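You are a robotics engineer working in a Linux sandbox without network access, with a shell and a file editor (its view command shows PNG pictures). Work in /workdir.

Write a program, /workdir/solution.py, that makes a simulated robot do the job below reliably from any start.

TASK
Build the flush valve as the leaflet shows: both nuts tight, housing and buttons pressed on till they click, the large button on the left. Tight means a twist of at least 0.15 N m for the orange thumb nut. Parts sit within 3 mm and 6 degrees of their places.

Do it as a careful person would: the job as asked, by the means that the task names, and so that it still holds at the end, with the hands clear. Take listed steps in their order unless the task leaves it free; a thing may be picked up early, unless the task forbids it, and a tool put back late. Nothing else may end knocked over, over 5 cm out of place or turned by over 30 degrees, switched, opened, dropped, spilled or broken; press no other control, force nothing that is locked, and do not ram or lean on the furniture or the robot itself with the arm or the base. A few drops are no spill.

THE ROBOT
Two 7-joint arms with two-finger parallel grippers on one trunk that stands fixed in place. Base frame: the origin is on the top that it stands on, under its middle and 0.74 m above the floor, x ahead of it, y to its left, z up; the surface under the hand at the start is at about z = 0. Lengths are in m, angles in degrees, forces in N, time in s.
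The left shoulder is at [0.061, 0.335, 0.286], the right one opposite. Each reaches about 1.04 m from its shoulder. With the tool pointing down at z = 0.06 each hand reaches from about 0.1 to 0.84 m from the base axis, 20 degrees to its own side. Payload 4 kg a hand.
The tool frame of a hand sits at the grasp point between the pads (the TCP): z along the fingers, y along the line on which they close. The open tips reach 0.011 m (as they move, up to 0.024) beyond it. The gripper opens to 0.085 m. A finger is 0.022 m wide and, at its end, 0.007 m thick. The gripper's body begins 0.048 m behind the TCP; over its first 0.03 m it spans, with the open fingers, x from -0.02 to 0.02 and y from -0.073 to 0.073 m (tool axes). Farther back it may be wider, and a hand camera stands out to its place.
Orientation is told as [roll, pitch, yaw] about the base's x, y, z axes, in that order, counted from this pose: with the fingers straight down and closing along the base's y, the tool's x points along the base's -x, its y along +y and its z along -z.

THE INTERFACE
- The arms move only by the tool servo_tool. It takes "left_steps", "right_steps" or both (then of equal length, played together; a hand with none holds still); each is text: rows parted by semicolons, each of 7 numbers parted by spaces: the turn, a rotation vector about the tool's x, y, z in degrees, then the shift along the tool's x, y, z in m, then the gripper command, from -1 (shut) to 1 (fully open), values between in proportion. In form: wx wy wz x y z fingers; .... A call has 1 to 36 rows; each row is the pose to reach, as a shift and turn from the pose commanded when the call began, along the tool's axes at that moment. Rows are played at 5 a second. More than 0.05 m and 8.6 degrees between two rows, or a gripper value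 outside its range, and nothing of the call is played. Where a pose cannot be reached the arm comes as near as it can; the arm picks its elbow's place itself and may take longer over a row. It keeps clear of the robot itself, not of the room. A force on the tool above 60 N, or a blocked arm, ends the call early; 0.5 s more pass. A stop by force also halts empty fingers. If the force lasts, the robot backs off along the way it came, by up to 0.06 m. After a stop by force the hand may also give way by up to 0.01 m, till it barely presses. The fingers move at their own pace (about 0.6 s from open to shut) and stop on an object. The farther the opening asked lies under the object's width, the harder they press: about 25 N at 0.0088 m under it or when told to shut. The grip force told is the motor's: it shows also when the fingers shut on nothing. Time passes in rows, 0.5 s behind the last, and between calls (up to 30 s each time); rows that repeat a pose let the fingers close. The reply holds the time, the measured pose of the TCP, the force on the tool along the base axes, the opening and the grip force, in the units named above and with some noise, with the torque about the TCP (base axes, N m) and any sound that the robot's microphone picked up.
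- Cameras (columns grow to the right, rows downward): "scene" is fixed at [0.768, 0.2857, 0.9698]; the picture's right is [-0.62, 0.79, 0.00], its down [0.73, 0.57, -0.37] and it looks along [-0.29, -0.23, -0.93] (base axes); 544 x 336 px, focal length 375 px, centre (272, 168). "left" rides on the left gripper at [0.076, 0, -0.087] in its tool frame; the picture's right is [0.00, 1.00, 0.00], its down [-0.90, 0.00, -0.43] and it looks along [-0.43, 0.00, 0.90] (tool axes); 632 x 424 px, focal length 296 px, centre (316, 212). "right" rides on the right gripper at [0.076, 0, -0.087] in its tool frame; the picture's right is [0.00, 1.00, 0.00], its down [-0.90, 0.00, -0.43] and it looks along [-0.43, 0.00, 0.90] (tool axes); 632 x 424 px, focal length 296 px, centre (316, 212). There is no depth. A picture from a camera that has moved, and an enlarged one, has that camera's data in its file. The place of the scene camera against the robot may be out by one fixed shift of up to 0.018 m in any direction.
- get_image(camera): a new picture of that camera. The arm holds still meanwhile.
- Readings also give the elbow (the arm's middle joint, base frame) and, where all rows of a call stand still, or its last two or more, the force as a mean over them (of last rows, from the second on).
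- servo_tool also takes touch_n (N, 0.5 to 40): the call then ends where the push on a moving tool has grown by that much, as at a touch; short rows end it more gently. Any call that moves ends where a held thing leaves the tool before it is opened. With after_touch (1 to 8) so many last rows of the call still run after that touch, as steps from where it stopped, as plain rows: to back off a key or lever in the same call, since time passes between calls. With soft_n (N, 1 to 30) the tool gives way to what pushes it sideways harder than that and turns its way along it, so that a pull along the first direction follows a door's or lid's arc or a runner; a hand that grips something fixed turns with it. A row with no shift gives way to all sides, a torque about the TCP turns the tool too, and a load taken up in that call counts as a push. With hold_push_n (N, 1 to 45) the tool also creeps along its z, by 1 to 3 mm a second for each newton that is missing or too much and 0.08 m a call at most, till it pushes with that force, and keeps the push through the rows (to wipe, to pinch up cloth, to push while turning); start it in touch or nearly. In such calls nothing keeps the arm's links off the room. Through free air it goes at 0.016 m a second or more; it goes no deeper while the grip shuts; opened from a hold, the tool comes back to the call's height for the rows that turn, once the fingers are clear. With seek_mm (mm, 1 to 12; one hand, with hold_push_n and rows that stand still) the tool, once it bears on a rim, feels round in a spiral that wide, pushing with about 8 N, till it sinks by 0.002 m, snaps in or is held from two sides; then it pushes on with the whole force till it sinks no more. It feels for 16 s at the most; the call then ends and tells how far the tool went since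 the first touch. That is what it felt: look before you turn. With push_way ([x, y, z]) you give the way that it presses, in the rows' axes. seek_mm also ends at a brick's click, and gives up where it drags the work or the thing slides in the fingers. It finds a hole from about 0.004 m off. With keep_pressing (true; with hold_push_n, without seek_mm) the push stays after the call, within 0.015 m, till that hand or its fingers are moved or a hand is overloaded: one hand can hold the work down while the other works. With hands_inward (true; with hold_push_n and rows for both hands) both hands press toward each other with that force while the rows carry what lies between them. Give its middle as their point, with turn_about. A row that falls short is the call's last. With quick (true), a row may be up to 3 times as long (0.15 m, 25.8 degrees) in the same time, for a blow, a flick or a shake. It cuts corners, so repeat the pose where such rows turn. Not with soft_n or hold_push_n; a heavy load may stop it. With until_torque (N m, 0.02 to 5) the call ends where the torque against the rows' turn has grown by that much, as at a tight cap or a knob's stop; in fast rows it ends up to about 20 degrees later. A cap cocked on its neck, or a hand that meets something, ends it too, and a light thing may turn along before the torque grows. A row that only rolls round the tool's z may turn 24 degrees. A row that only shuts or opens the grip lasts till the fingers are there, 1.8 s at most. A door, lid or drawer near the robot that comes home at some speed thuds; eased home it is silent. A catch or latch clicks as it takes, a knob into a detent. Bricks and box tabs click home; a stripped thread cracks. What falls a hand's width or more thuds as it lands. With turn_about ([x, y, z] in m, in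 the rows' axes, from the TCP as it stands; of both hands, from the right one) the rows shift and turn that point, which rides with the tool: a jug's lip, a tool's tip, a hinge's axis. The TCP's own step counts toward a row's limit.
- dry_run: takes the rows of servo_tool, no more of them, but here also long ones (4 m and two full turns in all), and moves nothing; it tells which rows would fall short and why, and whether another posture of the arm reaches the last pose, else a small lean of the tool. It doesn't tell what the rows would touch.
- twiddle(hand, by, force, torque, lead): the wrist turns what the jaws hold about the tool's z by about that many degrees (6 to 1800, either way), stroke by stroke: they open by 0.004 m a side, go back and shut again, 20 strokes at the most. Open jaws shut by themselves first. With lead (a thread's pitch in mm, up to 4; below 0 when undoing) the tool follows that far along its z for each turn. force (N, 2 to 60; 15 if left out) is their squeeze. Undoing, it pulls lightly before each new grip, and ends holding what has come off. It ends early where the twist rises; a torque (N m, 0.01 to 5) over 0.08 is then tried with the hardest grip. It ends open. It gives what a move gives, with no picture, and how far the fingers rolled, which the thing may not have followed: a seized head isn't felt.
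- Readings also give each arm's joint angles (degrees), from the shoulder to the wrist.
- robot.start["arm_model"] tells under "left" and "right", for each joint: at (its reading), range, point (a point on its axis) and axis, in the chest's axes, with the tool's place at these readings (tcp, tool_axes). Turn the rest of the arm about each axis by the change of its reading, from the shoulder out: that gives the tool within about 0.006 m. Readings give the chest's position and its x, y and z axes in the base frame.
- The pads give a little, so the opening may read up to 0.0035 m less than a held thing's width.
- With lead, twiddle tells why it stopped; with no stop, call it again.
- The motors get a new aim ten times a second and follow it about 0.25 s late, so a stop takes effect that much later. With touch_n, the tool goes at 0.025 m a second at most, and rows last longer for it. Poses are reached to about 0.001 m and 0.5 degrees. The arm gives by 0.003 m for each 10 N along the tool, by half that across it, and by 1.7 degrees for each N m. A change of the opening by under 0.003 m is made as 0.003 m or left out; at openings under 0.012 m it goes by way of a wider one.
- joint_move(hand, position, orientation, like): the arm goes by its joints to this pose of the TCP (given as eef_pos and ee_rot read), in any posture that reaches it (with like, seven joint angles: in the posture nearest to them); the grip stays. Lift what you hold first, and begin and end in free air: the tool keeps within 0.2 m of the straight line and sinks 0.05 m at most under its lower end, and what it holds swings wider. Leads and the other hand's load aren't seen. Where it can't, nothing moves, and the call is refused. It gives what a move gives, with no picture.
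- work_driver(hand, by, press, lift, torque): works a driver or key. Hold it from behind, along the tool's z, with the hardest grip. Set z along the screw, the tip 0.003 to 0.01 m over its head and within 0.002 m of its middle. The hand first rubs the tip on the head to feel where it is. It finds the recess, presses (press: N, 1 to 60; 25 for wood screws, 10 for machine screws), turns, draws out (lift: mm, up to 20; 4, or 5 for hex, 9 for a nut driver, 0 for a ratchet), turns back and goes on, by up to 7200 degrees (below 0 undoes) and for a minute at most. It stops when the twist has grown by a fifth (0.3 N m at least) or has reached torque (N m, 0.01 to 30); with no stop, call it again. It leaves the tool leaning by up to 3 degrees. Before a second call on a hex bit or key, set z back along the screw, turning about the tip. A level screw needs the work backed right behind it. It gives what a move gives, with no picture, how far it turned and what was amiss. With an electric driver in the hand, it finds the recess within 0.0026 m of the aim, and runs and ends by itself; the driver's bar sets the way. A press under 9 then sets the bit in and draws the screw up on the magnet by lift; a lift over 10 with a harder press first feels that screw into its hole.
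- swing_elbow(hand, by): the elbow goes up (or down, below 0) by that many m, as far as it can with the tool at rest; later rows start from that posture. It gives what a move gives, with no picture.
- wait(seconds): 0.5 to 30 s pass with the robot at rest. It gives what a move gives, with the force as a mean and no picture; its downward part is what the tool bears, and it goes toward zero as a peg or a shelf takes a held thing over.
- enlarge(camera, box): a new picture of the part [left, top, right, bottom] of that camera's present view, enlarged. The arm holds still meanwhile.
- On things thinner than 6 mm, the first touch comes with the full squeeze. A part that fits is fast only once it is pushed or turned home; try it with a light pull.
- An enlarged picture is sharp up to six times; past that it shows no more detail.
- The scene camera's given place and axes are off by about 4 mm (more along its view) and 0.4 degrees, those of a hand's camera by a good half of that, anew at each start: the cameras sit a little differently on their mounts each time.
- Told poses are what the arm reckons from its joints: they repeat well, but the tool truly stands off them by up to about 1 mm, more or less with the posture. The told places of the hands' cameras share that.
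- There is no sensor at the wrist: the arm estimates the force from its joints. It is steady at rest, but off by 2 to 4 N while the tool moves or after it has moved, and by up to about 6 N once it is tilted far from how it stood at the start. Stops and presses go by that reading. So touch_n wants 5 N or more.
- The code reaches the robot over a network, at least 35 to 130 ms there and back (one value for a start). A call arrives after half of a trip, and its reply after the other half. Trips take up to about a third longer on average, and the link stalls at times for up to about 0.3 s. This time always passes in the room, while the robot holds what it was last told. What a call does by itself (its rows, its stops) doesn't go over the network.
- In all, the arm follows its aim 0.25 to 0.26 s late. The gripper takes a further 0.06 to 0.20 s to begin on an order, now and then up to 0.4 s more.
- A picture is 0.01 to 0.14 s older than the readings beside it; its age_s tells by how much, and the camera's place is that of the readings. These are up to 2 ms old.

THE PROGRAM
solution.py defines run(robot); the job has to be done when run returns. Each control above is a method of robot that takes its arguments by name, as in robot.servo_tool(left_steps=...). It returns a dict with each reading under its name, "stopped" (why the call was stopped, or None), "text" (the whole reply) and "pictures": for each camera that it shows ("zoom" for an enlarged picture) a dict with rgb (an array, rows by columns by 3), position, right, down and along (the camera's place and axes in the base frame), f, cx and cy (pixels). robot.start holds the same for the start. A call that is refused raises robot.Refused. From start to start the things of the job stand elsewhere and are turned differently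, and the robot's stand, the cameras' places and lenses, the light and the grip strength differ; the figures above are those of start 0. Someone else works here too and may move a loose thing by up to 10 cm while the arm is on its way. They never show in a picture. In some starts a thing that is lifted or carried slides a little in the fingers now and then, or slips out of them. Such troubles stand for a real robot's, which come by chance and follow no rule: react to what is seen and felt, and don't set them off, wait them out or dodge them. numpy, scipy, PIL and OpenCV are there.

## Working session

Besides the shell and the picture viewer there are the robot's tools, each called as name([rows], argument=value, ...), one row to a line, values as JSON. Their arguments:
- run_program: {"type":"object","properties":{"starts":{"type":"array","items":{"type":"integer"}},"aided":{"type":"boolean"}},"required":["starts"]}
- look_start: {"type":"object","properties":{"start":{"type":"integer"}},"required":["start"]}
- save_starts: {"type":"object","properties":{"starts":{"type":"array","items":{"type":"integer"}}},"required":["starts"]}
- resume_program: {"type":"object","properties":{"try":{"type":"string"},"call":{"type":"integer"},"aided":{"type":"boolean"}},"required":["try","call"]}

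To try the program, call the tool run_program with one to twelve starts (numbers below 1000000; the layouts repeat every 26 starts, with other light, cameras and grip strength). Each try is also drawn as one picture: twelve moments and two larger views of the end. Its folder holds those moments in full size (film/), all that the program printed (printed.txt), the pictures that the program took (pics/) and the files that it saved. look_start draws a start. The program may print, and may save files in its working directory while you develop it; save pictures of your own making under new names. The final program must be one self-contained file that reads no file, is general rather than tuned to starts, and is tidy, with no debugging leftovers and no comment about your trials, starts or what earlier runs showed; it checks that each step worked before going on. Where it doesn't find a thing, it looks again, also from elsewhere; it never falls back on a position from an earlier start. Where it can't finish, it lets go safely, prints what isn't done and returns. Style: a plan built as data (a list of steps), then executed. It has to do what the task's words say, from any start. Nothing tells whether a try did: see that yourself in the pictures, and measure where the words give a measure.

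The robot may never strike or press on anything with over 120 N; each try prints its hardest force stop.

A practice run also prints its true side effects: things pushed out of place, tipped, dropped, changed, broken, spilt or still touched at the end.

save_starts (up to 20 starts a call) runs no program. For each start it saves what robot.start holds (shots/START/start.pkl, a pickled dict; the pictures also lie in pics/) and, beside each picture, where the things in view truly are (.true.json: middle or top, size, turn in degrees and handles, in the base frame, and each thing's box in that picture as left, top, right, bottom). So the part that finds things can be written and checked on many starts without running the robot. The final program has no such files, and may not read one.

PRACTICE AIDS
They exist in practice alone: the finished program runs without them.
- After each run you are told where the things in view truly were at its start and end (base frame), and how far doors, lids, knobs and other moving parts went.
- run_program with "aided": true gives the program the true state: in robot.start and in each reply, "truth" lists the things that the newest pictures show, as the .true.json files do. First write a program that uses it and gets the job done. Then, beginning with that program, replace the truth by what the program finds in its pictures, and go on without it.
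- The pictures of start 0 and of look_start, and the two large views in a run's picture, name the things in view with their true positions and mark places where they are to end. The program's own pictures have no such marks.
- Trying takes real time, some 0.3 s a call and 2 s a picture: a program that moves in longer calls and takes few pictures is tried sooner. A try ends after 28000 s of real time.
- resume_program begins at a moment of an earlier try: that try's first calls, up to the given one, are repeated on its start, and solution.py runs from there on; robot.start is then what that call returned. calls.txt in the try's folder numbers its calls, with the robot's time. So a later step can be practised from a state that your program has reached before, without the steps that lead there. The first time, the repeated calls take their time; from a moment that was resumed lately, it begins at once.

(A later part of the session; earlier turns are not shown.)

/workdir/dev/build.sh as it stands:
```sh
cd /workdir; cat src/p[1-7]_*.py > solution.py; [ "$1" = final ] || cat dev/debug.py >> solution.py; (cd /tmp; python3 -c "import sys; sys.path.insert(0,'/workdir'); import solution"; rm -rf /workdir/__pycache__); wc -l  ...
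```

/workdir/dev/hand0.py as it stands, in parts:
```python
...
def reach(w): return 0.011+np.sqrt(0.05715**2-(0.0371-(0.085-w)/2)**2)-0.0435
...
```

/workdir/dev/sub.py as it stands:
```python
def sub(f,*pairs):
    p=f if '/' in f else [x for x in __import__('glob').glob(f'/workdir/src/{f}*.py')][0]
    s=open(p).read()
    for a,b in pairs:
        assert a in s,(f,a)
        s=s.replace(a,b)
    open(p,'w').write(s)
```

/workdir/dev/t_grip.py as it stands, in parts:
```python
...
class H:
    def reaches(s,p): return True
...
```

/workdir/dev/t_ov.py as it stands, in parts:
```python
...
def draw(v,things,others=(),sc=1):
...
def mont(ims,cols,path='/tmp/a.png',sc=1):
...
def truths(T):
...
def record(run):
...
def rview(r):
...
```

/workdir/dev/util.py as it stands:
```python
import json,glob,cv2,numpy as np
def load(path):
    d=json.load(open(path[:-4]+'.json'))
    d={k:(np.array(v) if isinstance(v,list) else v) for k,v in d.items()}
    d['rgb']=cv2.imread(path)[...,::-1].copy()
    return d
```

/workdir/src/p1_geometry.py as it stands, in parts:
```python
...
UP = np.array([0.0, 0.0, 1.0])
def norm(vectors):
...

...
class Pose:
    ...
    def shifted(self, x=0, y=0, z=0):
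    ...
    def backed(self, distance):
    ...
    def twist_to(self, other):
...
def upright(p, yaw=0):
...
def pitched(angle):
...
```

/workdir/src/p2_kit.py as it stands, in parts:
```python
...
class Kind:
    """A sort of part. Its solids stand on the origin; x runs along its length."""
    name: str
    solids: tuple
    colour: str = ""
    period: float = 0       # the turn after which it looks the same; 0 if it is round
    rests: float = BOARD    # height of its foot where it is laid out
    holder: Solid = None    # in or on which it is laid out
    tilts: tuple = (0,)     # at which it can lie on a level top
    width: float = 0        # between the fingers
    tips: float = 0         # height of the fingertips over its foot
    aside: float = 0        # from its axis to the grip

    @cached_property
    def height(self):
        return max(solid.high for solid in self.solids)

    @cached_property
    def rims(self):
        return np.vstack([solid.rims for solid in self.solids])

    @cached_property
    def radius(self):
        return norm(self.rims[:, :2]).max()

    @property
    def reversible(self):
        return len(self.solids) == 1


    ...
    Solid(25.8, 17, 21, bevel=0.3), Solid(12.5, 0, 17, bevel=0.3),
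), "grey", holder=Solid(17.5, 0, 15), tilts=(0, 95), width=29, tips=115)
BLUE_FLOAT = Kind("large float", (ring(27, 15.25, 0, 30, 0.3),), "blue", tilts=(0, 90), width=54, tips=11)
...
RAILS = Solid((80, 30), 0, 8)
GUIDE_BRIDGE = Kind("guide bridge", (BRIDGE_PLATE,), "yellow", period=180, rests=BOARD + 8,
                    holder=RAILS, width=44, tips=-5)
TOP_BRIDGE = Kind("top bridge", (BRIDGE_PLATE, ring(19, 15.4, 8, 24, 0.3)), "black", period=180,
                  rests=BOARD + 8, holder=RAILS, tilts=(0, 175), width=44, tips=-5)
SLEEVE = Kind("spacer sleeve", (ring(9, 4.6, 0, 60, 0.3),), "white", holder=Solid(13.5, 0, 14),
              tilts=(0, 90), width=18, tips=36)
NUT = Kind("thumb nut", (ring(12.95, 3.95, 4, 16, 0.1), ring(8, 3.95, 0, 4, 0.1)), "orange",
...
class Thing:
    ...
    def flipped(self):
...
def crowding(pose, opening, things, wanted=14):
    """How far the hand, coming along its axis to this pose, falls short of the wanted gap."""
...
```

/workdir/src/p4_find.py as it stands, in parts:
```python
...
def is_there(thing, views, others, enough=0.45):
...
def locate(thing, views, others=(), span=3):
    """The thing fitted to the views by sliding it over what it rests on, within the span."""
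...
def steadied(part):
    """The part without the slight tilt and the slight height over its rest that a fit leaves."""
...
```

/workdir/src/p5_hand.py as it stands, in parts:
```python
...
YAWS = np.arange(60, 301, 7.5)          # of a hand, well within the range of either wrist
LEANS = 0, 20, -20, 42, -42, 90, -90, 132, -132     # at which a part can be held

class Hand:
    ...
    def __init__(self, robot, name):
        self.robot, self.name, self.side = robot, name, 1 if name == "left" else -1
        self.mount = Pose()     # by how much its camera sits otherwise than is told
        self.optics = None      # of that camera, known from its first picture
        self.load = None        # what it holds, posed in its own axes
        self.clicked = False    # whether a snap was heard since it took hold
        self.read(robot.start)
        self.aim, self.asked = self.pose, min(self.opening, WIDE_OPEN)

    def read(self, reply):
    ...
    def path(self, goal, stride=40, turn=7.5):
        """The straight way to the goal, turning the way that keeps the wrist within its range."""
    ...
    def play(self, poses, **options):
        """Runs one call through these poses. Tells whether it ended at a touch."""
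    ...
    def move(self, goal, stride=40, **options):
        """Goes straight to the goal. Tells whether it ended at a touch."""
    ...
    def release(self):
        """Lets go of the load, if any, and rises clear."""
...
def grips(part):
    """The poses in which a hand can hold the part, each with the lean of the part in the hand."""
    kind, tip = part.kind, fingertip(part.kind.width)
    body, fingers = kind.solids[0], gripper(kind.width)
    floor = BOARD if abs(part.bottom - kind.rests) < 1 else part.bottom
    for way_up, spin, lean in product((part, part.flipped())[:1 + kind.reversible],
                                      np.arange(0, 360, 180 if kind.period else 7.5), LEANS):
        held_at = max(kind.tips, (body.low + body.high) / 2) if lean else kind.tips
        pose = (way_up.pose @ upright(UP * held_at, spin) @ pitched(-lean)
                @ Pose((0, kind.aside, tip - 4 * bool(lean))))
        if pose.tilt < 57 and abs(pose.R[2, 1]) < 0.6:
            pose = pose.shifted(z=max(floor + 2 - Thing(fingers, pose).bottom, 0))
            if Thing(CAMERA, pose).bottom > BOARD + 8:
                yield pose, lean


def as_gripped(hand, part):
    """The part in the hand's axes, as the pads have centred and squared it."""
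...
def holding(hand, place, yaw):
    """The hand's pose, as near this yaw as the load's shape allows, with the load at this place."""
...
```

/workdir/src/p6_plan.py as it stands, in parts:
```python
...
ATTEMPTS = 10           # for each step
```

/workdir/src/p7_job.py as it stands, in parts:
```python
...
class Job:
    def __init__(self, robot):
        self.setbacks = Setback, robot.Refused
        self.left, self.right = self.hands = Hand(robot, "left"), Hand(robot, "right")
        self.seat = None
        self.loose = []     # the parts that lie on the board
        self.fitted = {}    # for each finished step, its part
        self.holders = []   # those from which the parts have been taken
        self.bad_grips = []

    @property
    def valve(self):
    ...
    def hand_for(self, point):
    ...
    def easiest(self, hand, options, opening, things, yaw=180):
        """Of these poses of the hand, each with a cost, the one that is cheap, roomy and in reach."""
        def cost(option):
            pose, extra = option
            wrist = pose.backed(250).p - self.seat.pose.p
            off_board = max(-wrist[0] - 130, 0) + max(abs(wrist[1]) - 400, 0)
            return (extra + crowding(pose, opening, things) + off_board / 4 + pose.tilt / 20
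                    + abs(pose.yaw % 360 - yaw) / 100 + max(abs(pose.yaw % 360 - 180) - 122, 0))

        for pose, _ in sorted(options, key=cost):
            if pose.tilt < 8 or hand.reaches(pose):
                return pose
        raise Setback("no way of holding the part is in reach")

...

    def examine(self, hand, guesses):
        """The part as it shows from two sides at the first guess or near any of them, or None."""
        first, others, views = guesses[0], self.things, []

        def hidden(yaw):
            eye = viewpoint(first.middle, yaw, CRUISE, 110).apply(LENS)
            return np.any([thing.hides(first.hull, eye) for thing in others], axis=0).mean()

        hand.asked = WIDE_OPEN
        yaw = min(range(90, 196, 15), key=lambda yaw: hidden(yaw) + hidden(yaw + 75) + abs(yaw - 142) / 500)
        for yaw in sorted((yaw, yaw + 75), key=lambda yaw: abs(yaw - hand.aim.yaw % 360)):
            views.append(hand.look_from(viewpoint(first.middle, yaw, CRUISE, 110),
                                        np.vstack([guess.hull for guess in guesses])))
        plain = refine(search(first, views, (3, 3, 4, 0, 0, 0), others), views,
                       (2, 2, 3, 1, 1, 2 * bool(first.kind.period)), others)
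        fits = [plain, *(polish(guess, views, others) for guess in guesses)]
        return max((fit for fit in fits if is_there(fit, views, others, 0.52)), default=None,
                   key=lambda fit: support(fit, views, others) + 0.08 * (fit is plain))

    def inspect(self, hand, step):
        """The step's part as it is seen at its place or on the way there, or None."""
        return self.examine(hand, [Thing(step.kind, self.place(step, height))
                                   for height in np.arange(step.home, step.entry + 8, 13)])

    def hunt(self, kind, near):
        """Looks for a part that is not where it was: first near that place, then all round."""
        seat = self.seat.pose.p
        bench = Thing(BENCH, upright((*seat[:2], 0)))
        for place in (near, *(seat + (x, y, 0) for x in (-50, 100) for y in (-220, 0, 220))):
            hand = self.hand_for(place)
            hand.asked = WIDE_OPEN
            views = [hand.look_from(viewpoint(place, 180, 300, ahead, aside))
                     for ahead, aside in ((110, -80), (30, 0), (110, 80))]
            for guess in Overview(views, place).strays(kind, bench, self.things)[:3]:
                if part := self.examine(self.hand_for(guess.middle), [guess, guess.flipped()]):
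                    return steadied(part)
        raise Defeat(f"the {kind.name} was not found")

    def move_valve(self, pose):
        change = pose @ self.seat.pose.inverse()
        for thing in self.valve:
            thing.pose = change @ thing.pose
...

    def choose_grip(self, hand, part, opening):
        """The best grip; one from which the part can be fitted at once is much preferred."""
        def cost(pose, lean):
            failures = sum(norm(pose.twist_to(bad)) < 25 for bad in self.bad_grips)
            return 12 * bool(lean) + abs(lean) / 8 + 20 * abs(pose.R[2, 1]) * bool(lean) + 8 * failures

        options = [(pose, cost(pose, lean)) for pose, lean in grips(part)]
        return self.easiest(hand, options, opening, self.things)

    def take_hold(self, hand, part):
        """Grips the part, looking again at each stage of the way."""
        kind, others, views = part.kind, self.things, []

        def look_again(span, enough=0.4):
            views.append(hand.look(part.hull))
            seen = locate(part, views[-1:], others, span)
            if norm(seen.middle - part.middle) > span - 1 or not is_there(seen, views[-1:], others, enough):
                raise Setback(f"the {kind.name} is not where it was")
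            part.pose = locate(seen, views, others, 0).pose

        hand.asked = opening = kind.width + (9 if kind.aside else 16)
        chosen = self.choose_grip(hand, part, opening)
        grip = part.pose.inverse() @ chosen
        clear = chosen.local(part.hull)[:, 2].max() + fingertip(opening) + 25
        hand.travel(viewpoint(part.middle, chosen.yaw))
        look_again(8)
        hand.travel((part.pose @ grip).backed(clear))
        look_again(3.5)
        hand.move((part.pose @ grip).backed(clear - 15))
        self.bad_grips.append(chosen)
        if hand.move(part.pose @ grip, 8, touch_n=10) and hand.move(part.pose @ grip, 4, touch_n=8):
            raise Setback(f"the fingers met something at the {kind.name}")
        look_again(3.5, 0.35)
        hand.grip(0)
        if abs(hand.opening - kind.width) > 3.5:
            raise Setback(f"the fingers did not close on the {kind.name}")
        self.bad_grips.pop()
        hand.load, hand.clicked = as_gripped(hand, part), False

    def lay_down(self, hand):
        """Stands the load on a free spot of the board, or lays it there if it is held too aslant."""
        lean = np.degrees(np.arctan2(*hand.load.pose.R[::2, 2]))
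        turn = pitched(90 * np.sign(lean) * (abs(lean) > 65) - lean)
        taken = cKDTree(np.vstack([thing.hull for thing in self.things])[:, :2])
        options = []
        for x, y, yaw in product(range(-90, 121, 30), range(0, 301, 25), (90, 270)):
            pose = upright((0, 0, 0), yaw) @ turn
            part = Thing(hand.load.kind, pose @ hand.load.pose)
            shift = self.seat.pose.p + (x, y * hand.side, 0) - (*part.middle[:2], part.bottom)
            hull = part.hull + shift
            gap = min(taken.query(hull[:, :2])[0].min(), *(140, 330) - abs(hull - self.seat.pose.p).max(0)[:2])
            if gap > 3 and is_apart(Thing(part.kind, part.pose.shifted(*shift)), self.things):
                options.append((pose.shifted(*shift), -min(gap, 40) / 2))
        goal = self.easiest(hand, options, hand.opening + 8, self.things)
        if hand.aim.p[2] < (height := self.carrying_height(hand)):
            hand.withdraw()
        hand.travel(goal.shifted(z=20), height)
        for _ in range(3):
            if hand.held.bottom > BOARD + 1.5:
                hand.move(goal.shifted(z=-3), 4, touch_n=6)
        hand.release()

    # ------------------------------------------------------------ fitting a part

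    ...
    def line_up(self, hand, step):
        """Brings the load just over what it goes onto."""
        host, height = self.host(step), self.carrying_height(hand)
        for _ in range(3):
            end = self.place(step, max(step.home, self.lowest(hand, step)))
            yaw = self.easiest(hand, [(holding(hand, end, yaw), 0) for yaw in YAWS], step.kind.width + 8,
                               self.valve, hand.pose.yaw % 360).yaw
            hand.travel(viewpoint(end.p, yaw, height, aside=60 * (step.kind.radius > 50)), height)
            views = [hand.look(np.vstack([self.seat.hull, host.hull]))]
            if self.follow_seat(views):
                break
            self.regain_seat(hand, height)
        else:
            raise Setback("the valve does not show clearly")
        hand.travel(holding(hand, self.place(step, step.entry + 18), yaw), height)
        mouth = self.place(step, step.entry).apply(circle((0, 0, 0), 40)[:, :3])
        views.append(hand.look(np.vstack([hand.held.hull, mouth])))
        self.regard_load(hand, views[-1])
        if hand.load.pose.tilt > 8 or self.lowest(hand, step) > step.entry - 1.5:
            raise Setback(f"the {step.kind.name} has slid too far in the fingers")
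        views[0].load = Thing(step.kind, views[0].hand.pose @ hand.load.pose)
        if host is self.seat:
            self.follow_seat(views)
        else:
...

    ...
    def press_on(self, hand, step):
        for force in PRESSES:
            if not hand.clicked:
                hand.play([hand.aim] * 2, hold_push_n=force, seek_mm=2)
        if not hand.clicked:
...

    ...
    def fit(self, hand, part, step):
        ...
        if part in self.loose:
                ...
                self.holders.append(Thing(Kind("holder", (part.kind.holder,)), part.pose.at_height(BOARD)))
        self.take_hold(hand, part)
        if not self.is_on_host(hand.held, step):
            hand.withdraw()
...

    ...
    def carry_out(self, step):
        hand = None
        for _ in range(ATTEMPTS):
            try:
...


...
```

View /tmp/a.png

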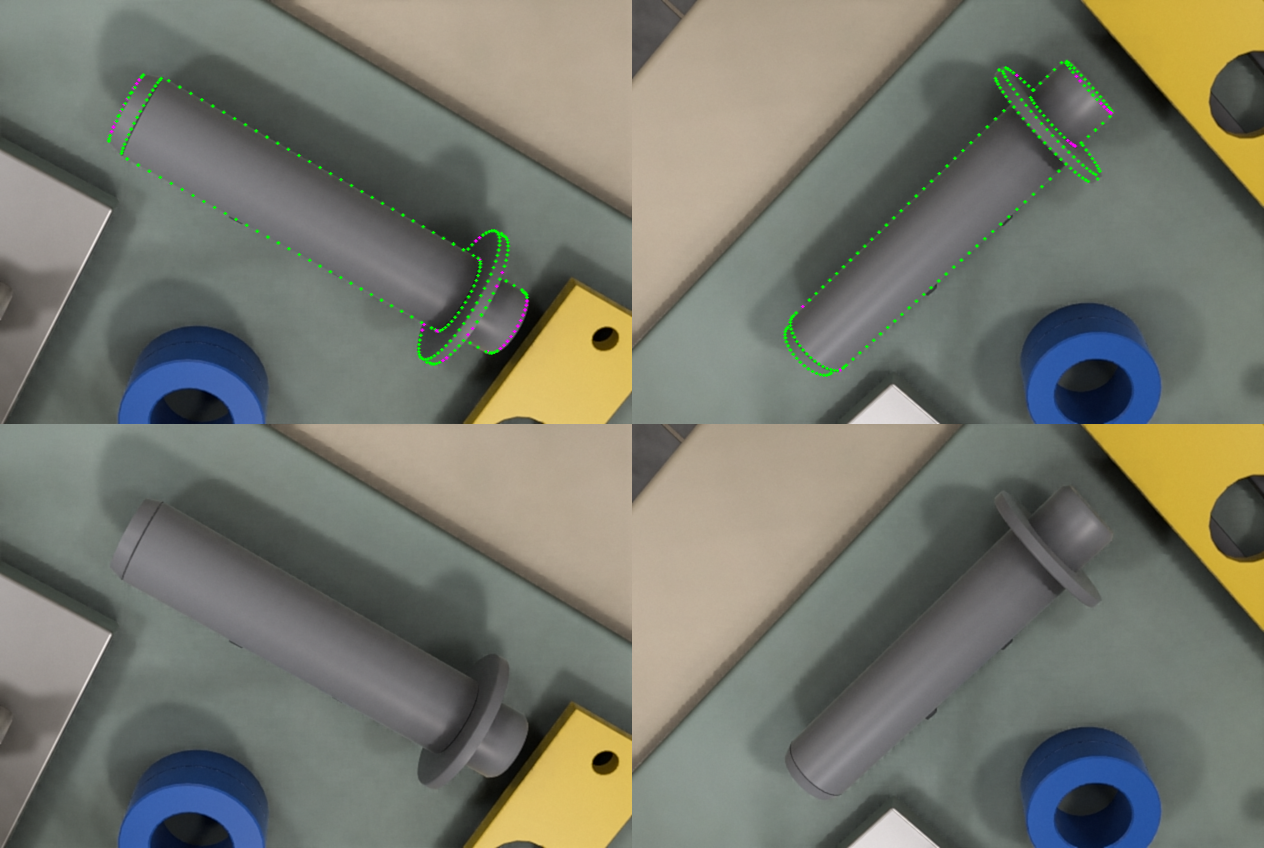

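```bash
cd /workdir; cp -r src dev/src_v2a; python3 - <<'E'
import sys; sys.path.insert(0,'dev')
from sub import sub
sub('p7',
("hand.play([hand.aim] * 2, hold_push_n=force, seek_mm=2)","hand.play([hand.aim] * 2, hold_push_n=force)"),
('''        """Of these poses of the hand, each with a cost, the one that is cheap, roomy and in reach."""
        def cost(option):
            pose, extra = option
            wrist = pose.backed(250).p - self.seat.pose.p
            off_board = max(-wrist[0] - 130, 0) + max(abs(wrist[1]) - 400, 0)
            return (extra + crowding(pose, opening, things) + off_board / 4 + pose.tilt / 20
                    + abs(pose.yaw % 360 - yaw) / 100 + max(abs(pose.yaw % 360 - 180) - 122, 0))

        for pose, _ in sorted(options, key=cost):
            if pose.tilt < 8 or hand.reaches(pose):
                return pose
''','''        """The pose of the option that is cheap, roomy and in reach.

        An option is a cost, a pose of the hand, and any poses that must be taken after that one.
        """
        def cost(pose):
            wrist = pose.backed(250).p - self.seat.pose.p
            off_board = max(-wrist[0] - 130, 0) + max(abs(wrist[1]) - 400, 0)
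            return (crowding(pose, opening, things) + off_board / 4 + pose.tilt / 20
                    + abs(pose.yaw % 360 - yaw) / 100 + max(abs(pose.yaw % 360 - 180) - 122, 0))

        for _, *poses in sorted(options, key=lambda option: option[0] + sum(map(cost, option[1:]))):
            if all(pose.tilt < 8 or hand.reaches(pose) for pose in poses):
                return poses[0]
'''),
('''    def choose_grip(self, hand, part, opening):
        """The best grip; one from which the part can be fitted at once is much preferred."""
        def cost(pose, lean):
            failures = sum(norm(pose.twist_to(bad)) < 25 for bad in self.bad_grips)
            return 12 * bool(lean) + abs(lean) / 8 + 20 * abs(pose.R[2, 1]) * bool(lean) + 8 * failures

        options = [(pose, cost(pose, lean)) for pose, lean in grips(part)]
        return self.easiest(hand, options, opening, self.things)
''','''    def choose_grip(self, hand, part, opening):
        """The best grip; those like one that has failed are avoided."""
        options = [(cost + 8 * sum(norm(pose.twist_to(bad)) < 25 for bad in self.bad_grips), pose)
                   for cost, pose in grips(part)]
        return self.easiest(hand, options, opening, self.things)
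'''),
('''        turn = pitched(90 * np.sign(lean) * (abs(lean) > 65) - lean)
''','''        lying = np.sign(lean) * (abs(lean) > 65)
'''),
("pose = upright((0, 0, 0), yaw) @ turn\n","pose = upright((0, 0, 0), yaw) @ pitched(90 * lying - lean)\n"),
('''                options.append((pose.shifted(*shift), -min(gap, 40) / 2))
''','''                goal = pose.shifted(*shift)
                options.append((-min(gap, 40) / 2, goal, goal @ pitched(lean - HALF_WAY * lying)))
'''),
('''                hand.move(goal.shifted(z=-3), 4, touch_n=6)
        hand.release()
''','''                hand.move(goal.shifted(z=-3), 4, touch_n=6)
        self.last_seen = hand.held
        hand.release()
'''),
("[(holding(hand, end, yaw), 0) for yaw in YAWS]","[(0, holding(hand, end, yaw)) for yaw in YAWS]"),
("def examine(self, hand, guesses):","def examine(self, hand, guesses, enough=0.6):"),
("if is_there(fit, views, others, 0.52))","if is_there(fit, views, others, enough))"),
("for height in np.arange(step.home, step.entry + 8, 13)])","for height in np.arange(step.home, step.entry + 8, 13)], 0.52)"),
("        self.bad_grips = []\n","        self.bad_grips = []\n        self.last_seen = None   # the part in work, where it was last at rest\n"),
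('''                return steadied(part)
        return self.hunt(step.kind, near)
''','''                return steadied(part)
        if self.last_seen and norm((near - self.last_seen.middle)[:2]) < 70:
            if part := self.examine(self.hand_for(near), [self.last_seen]):
                return steadied(part)
        return self.hunt(step.kind, near)
'''),
('''        self.take_hold(hand, part)
        if not self.is_on''','''        self.last_seen = part
        self.take_hold(hand, part)
        if not self.is_on'''),
("        hand = None\n        for _ in range(ATTEMPTS)","        hand = self.last_seen = None\n        self.left.clicked = self.right.clicked = False\n        for _ in range(ATTEMPTS)"),
("hand.load, hand.clicked = as_gripped(hand, part), False","hand.load = as_gripped(hand, part)"),
)
sub('p5',
("LEANS = 0, 20, -20, 42, -42, 90, -90, 132, -132     # at which a part can be held",
 "HALF_WAY = 42                           # the lean in the hand at which a lying part can be stood up\nLEANS = [sign * lean for lean in (20, HALF_WAY, 90, 90 + HALF_WAY) for sign in (1, -1)] + [0]"),
("# whether a snap was heard since it took hold","# whether a snap was heard in this step"),
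('''"""The poses in which a hand can hold the part, each with the lean of the part in the hand."""''',
 '''"""The poses in which a hand can hold the part, each with its cost: least if it can be fitted so."""'''),
('''    for way_up, spin, lean in product((part, part.flipped())[:1 + kind.reversible],
                                      np.arange(0, 360, 180 if kind.period else 7.5), LEANS):
        held_at = max(kind.tips, (body.low + body.high) / 2) if lean else kind.tips
        pose = (way_up.pose @ upright(UP * held_at, spin) @ pitched(-lean)
''','''    for way_up, x, spin, lean in product((part, part.flipped())[:1 + kind.reversible], kind.handles,
                                         np.arange(0, 360, 180 if kind.period else 7.5), LEANS):
        held_at = max(kind.tips, (body.low + body.high) / 2) if lean else kind.tips
        pose = (way_up.pose @ upright((x, 0, held_at), spin) @ pitched(-lean)
'''),
("                yield pose, lean\n","                yield abs(x) / 5 + bool(lean) * (12 + abs(lean) / 8 + 20 * abs(pose.R[2, 1])), pose\n"),
)
sub('p2',
("    aside: float = 0        # from its axis to the grip\n","    aside: float = 0        # from its axis to the grip\n    handles: tuple = (0,)   # where along its length it can be gripped\n"),
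("holder=RAILS, width=44, tips=-5)","holder=RAILS, width=44, tips=-5, handles=(0, 30, -30))"),
("tilts=(0, 175), width=44, tips=-5)","tilts=(0, 175), width=44, tips=-5,\n                  handles=(0, 30, -30))"),
("tilts=(0, 90), width=18","tilts=(0, 36, 72, 90), width=18"),
("tilts=(0, 95)","tilts=(0, 92, 98)"),
)
E
cat dev/t_grip.py; grep -n "chose\|! take" runs/027_start57/log.txt | tail -8; grep -n "servo_tool" runs/027_start57/log.txt | tail -4 | cut -c1-150; grep HUNTED runs/027_start57/log.txt | tail -1
```

```text
exec(open('dev/t_ov.py').read())
for f in ('p5_hand','p6_plan','p7_job'): exec(open(f'src/{f}.py').read())
class H:
    def reaches(s,p): return True
for s in (40,41,44):
    T=truths(json.load(open(f'runs/019_start{s}/truth.json')))
    j=Job.__new__(Job); j.seat=[t for t in T if t.kind is SEAT][0]; j.loose=[steadied(t) for t in T if t.kind is not SEAT]; j.fitted={}; j.vacated=[]; j.bad_grips=[]
    for st in PLAN:
        p=j.next_part(st,None); j.loose.remove(p); o=p.kind.width+(9 if p.kind.aside else 16); t0=time.time()
        g=j.choose_grip(H(),p,o)
        print(s,p.kind.name,g.p,f'yaw {g.yaw%360:.0f} tilt {g.tilt:.0f} crowd {crowding(g,o,j.things):.1f} t {time.time()-t0:.1f}')
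        j.fitted[st]=Thing(st.kind,j.place(st,st.home))
290:488 #321   chose [ 385.8 -133.1   35.8] yaw 132 tilt 42 lean 42 crowd 21.8
295:503 #329   ! take_hold Setback('the fingers met something at the guide bridge')
304:524 #341   chose [ 377.7 -124.1   34.2] yaw 132 tilt 0 lean 0 crowd 20.4
309:535 #349   ! take_hold Setback('the fingers met something at the guide bridge')
318:553 #361   chose [ 377.6 -124.1   34.2] yaw 312 tilt 0 lean 0 crowd 20.5
323:568 #370   ! take_hold Setback('the fingers met something at the guide bridge')
332:590 #383   chose [ 385.6 -133.1   35.8] yaw 132 tilt 42 lean 42 crowd 21.8
337:602 #391   ! take_hold Setback('the fingers met something at the guide bridge')
321:567 #369      servo_tool 10 [ 380.1 -121.5   41.8] F [ 0.  -2.5  2.5] the force on the tool changed   
322:568 #370      servo_tool 8 [ 382.9 -118.9   39.6] F [ 0.1 -3.4  2.1] the force on the tool changed   
335:601 #390      servo_tool 10 [ 391.5 -139.    45.3] F [-1.3  0.8  2.9] the force on the tool changed   
336:602 #391      servo_tool 8 [ 391.7 -138.6   45.4] F [-1.5 -0.2  1.8] the force on the tool changed   
590 #382 HUNTED guide bridge at [ 377.4 -124.1   10. ] tilt 0.0 err [-0.6 -0.1  0. ] truetilt 0
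```

```bash
cd /workdir; cat > /tmp/x.py <<'E'
exec(open('dev/t_ov.py').read())
for f in ('p5_hand','p6_plan','p7_job'): exec(open(f'src/{f}.py').read())
class H:
    def reaches(s,p): return True
R=record('027_start57'); v=rview(R[382]); T=v.things
u=[u for u in R[382]['truth'] if 'yellow' in u['name']][0]; p=truths([u])[0]; p=locate(p,[v],T)
j=Job.__new__(Job); j.seat=T[0]; j.loose=T[1:]; j.fitted={}; j.holders=[]; j.bad_grips=[]
for o in (60,52,50):
  for c,g in grips(p):
    if g.tilt<25: print(o,f'{c:.1f}',g.p,f'yaw {g.yaw%360:.0f} tilt {g.tilt:.0f} crowd {crowding(g,o,j.things):.1f}')
mont([draw(v,[p],T),draw(rview(R[380]),[p],T)],2)
E
python3 /tmp/x.py | grep "tilt 0"
```

```text
60 0.0 [ 377.52 -124.14   34.19] yaw 132 tilt 0 crowd 20.5
60 0.0 [ 377.52 -124.14   34.19] yaw 312 tilt 0 crowd 20.5
60 6.0 [ 357.36 -101.93   34.19] yaw 132 tilt 0 crowd 7.4
60 6.0 [ 357.36 -101.93   34.19] yaw 312 tilt 0 crowd 7.4
60 6.0 [ 397.67 -146.36   34.19] yaw 132 tilt 0 crowd 26.9
60 6.0 [ 397.67 -146.36   34.19] yaw 312 tilt 0 crowd 26.9
52 0.0 [ 377.52 -124.14   34.19] yaw 132 tilt 0 crowd 21.0
52 0.0 [ 377.52 -124.14   34.19] yaw 312 tilt 0 crowd 21.0
52 6.0 [ 357.36 -101.93   34.19] yaw 132 tilt 0 crowd 5.2
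52 6.0 [ 357.36 -101.93   34.19] yaw 312 tilt 0 crowd 5.2
52 6.0 [ 397.67 -146.36   34.19] yaw 132 tilt 0 crowd 27.9
52 6.0 [ 397.67 -146.36   34.19] yaw 312 tilt 0 crowd 27.9
50 0.0 [ 377.52 -124.14   34.19] yaw 132 tilt 0 crowd 21.2
50 0.0 [ 377.52 -124.14   34.19] yaw 312 tilt 0 crowd 21.2
50 6.0 [ 357.36 -101.93   34.19] yaw 132 tilt 0 crowd 4.1
50 6.0 [ 357.36 -101.93   34.19] yaw 312 tilt 0 crowd 4.1
50 6.0 [ 397.67 -146.36   34.19] yaw 132 tilt 0 crowd 27.9
50 6.0 [ 397.67 -146.36   34.19] yaw 312 tilt 0 crowd 27.9
```

View /tmp/a.png

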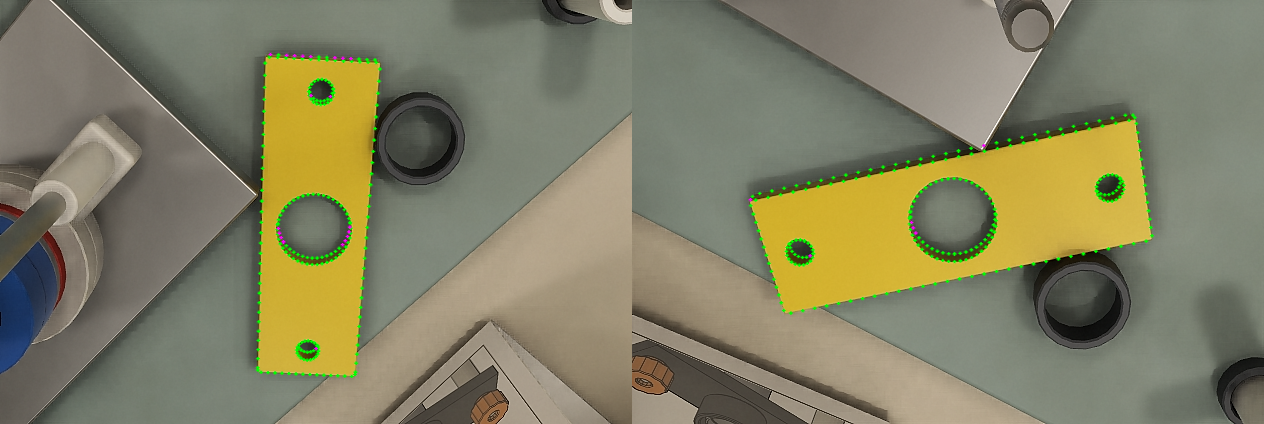

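```bash
cd /workdir; for d in runs/02[257]_*; do a=$(ls $d/pics/*.png | sed -n 4p); b=$(ls $d/pics/*.png | tail -1); echo "$d $(stat -c %y $d/solution.py | cut -c12-19) $(stat -c %y $a | cut -c12-19) $(stat -c %y $b | cut -c12-19) log $(stat -c %y $d/log.txt | cut -c12-19) pics $(ls $d/pics/*.png | wc -l) calls $(wc -l < $d/calls.txt)"; done; sh dev/build.sh
```

```text
runs/022_start52 23:10:36 00:00:00 00:00:00 log 23:42:05 pics 121 calls 396
runs/022_start53 23:10:32 00:00:00 00:00:00 log 23:54:05 pics 171 calls 618
runs/022_start54 23:11:14 00:00:00 00:00:00 log 23:44:16 pics 127 calls 431
runs/022_start55 23:10:36 00:00:00 00:00:00 log 23:43:50 pics 137 calls 463
runs/022_start56 23:10:36 00:00:00 00:00:00 log 23:42:16 pics 125 calls 409
runs/022_start57 23:11:09 00:00:00 00:00:00 log 23:27:38 pics 128 calls 378
runs/022_start58 23:11:16 00:00:00 00:00:00 log 23:20:13 pics 69 calls 202
runs/022_start59 23:11:16 00:00:00 00:00:00 log 23:43:55 pics 129 calls 434
runs/025_start57 00:43:25 00:00:00 00:00:00 log 01:09:26 pics 151 calls 420
runs/025_start58 00:43:25 00:00:00 00:00:00 log 01:25:21 pics 235 calls 654
runs/025_start60 00:43:25 00:00:00 00:00:00 log 01:34:14 pics 344 calls 888
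runs/025_start61 00:43:25 00:00:00 00:00:00 log 01:19:32 pics 178 calls 540
runs/027_start57 02:24:43 00:00:00 00:00:00 log 02:43:44 pics 140 calls 394
runs/027_start58 02:23:45 00:00:00 00:00:00 log 02:45:40 pics 143 calls 405
runs/027_start60 02:23:45 00:00:00 00:00:00 log 02:52:39 pics 184 calls 516
runs/027_start61 02:23:45 00:00:00 00:00:00 log 02:44:32 pics 110 calls 360
runs/027_start62 02:23:45 00:00:00 00:00:00 log 03:53:51 pics 194 calls 629
runs/027_start63 02:24:43 00:00:00 00:00:00 log 02:47:16 pics 160 calls 457
1444 solution.py
```

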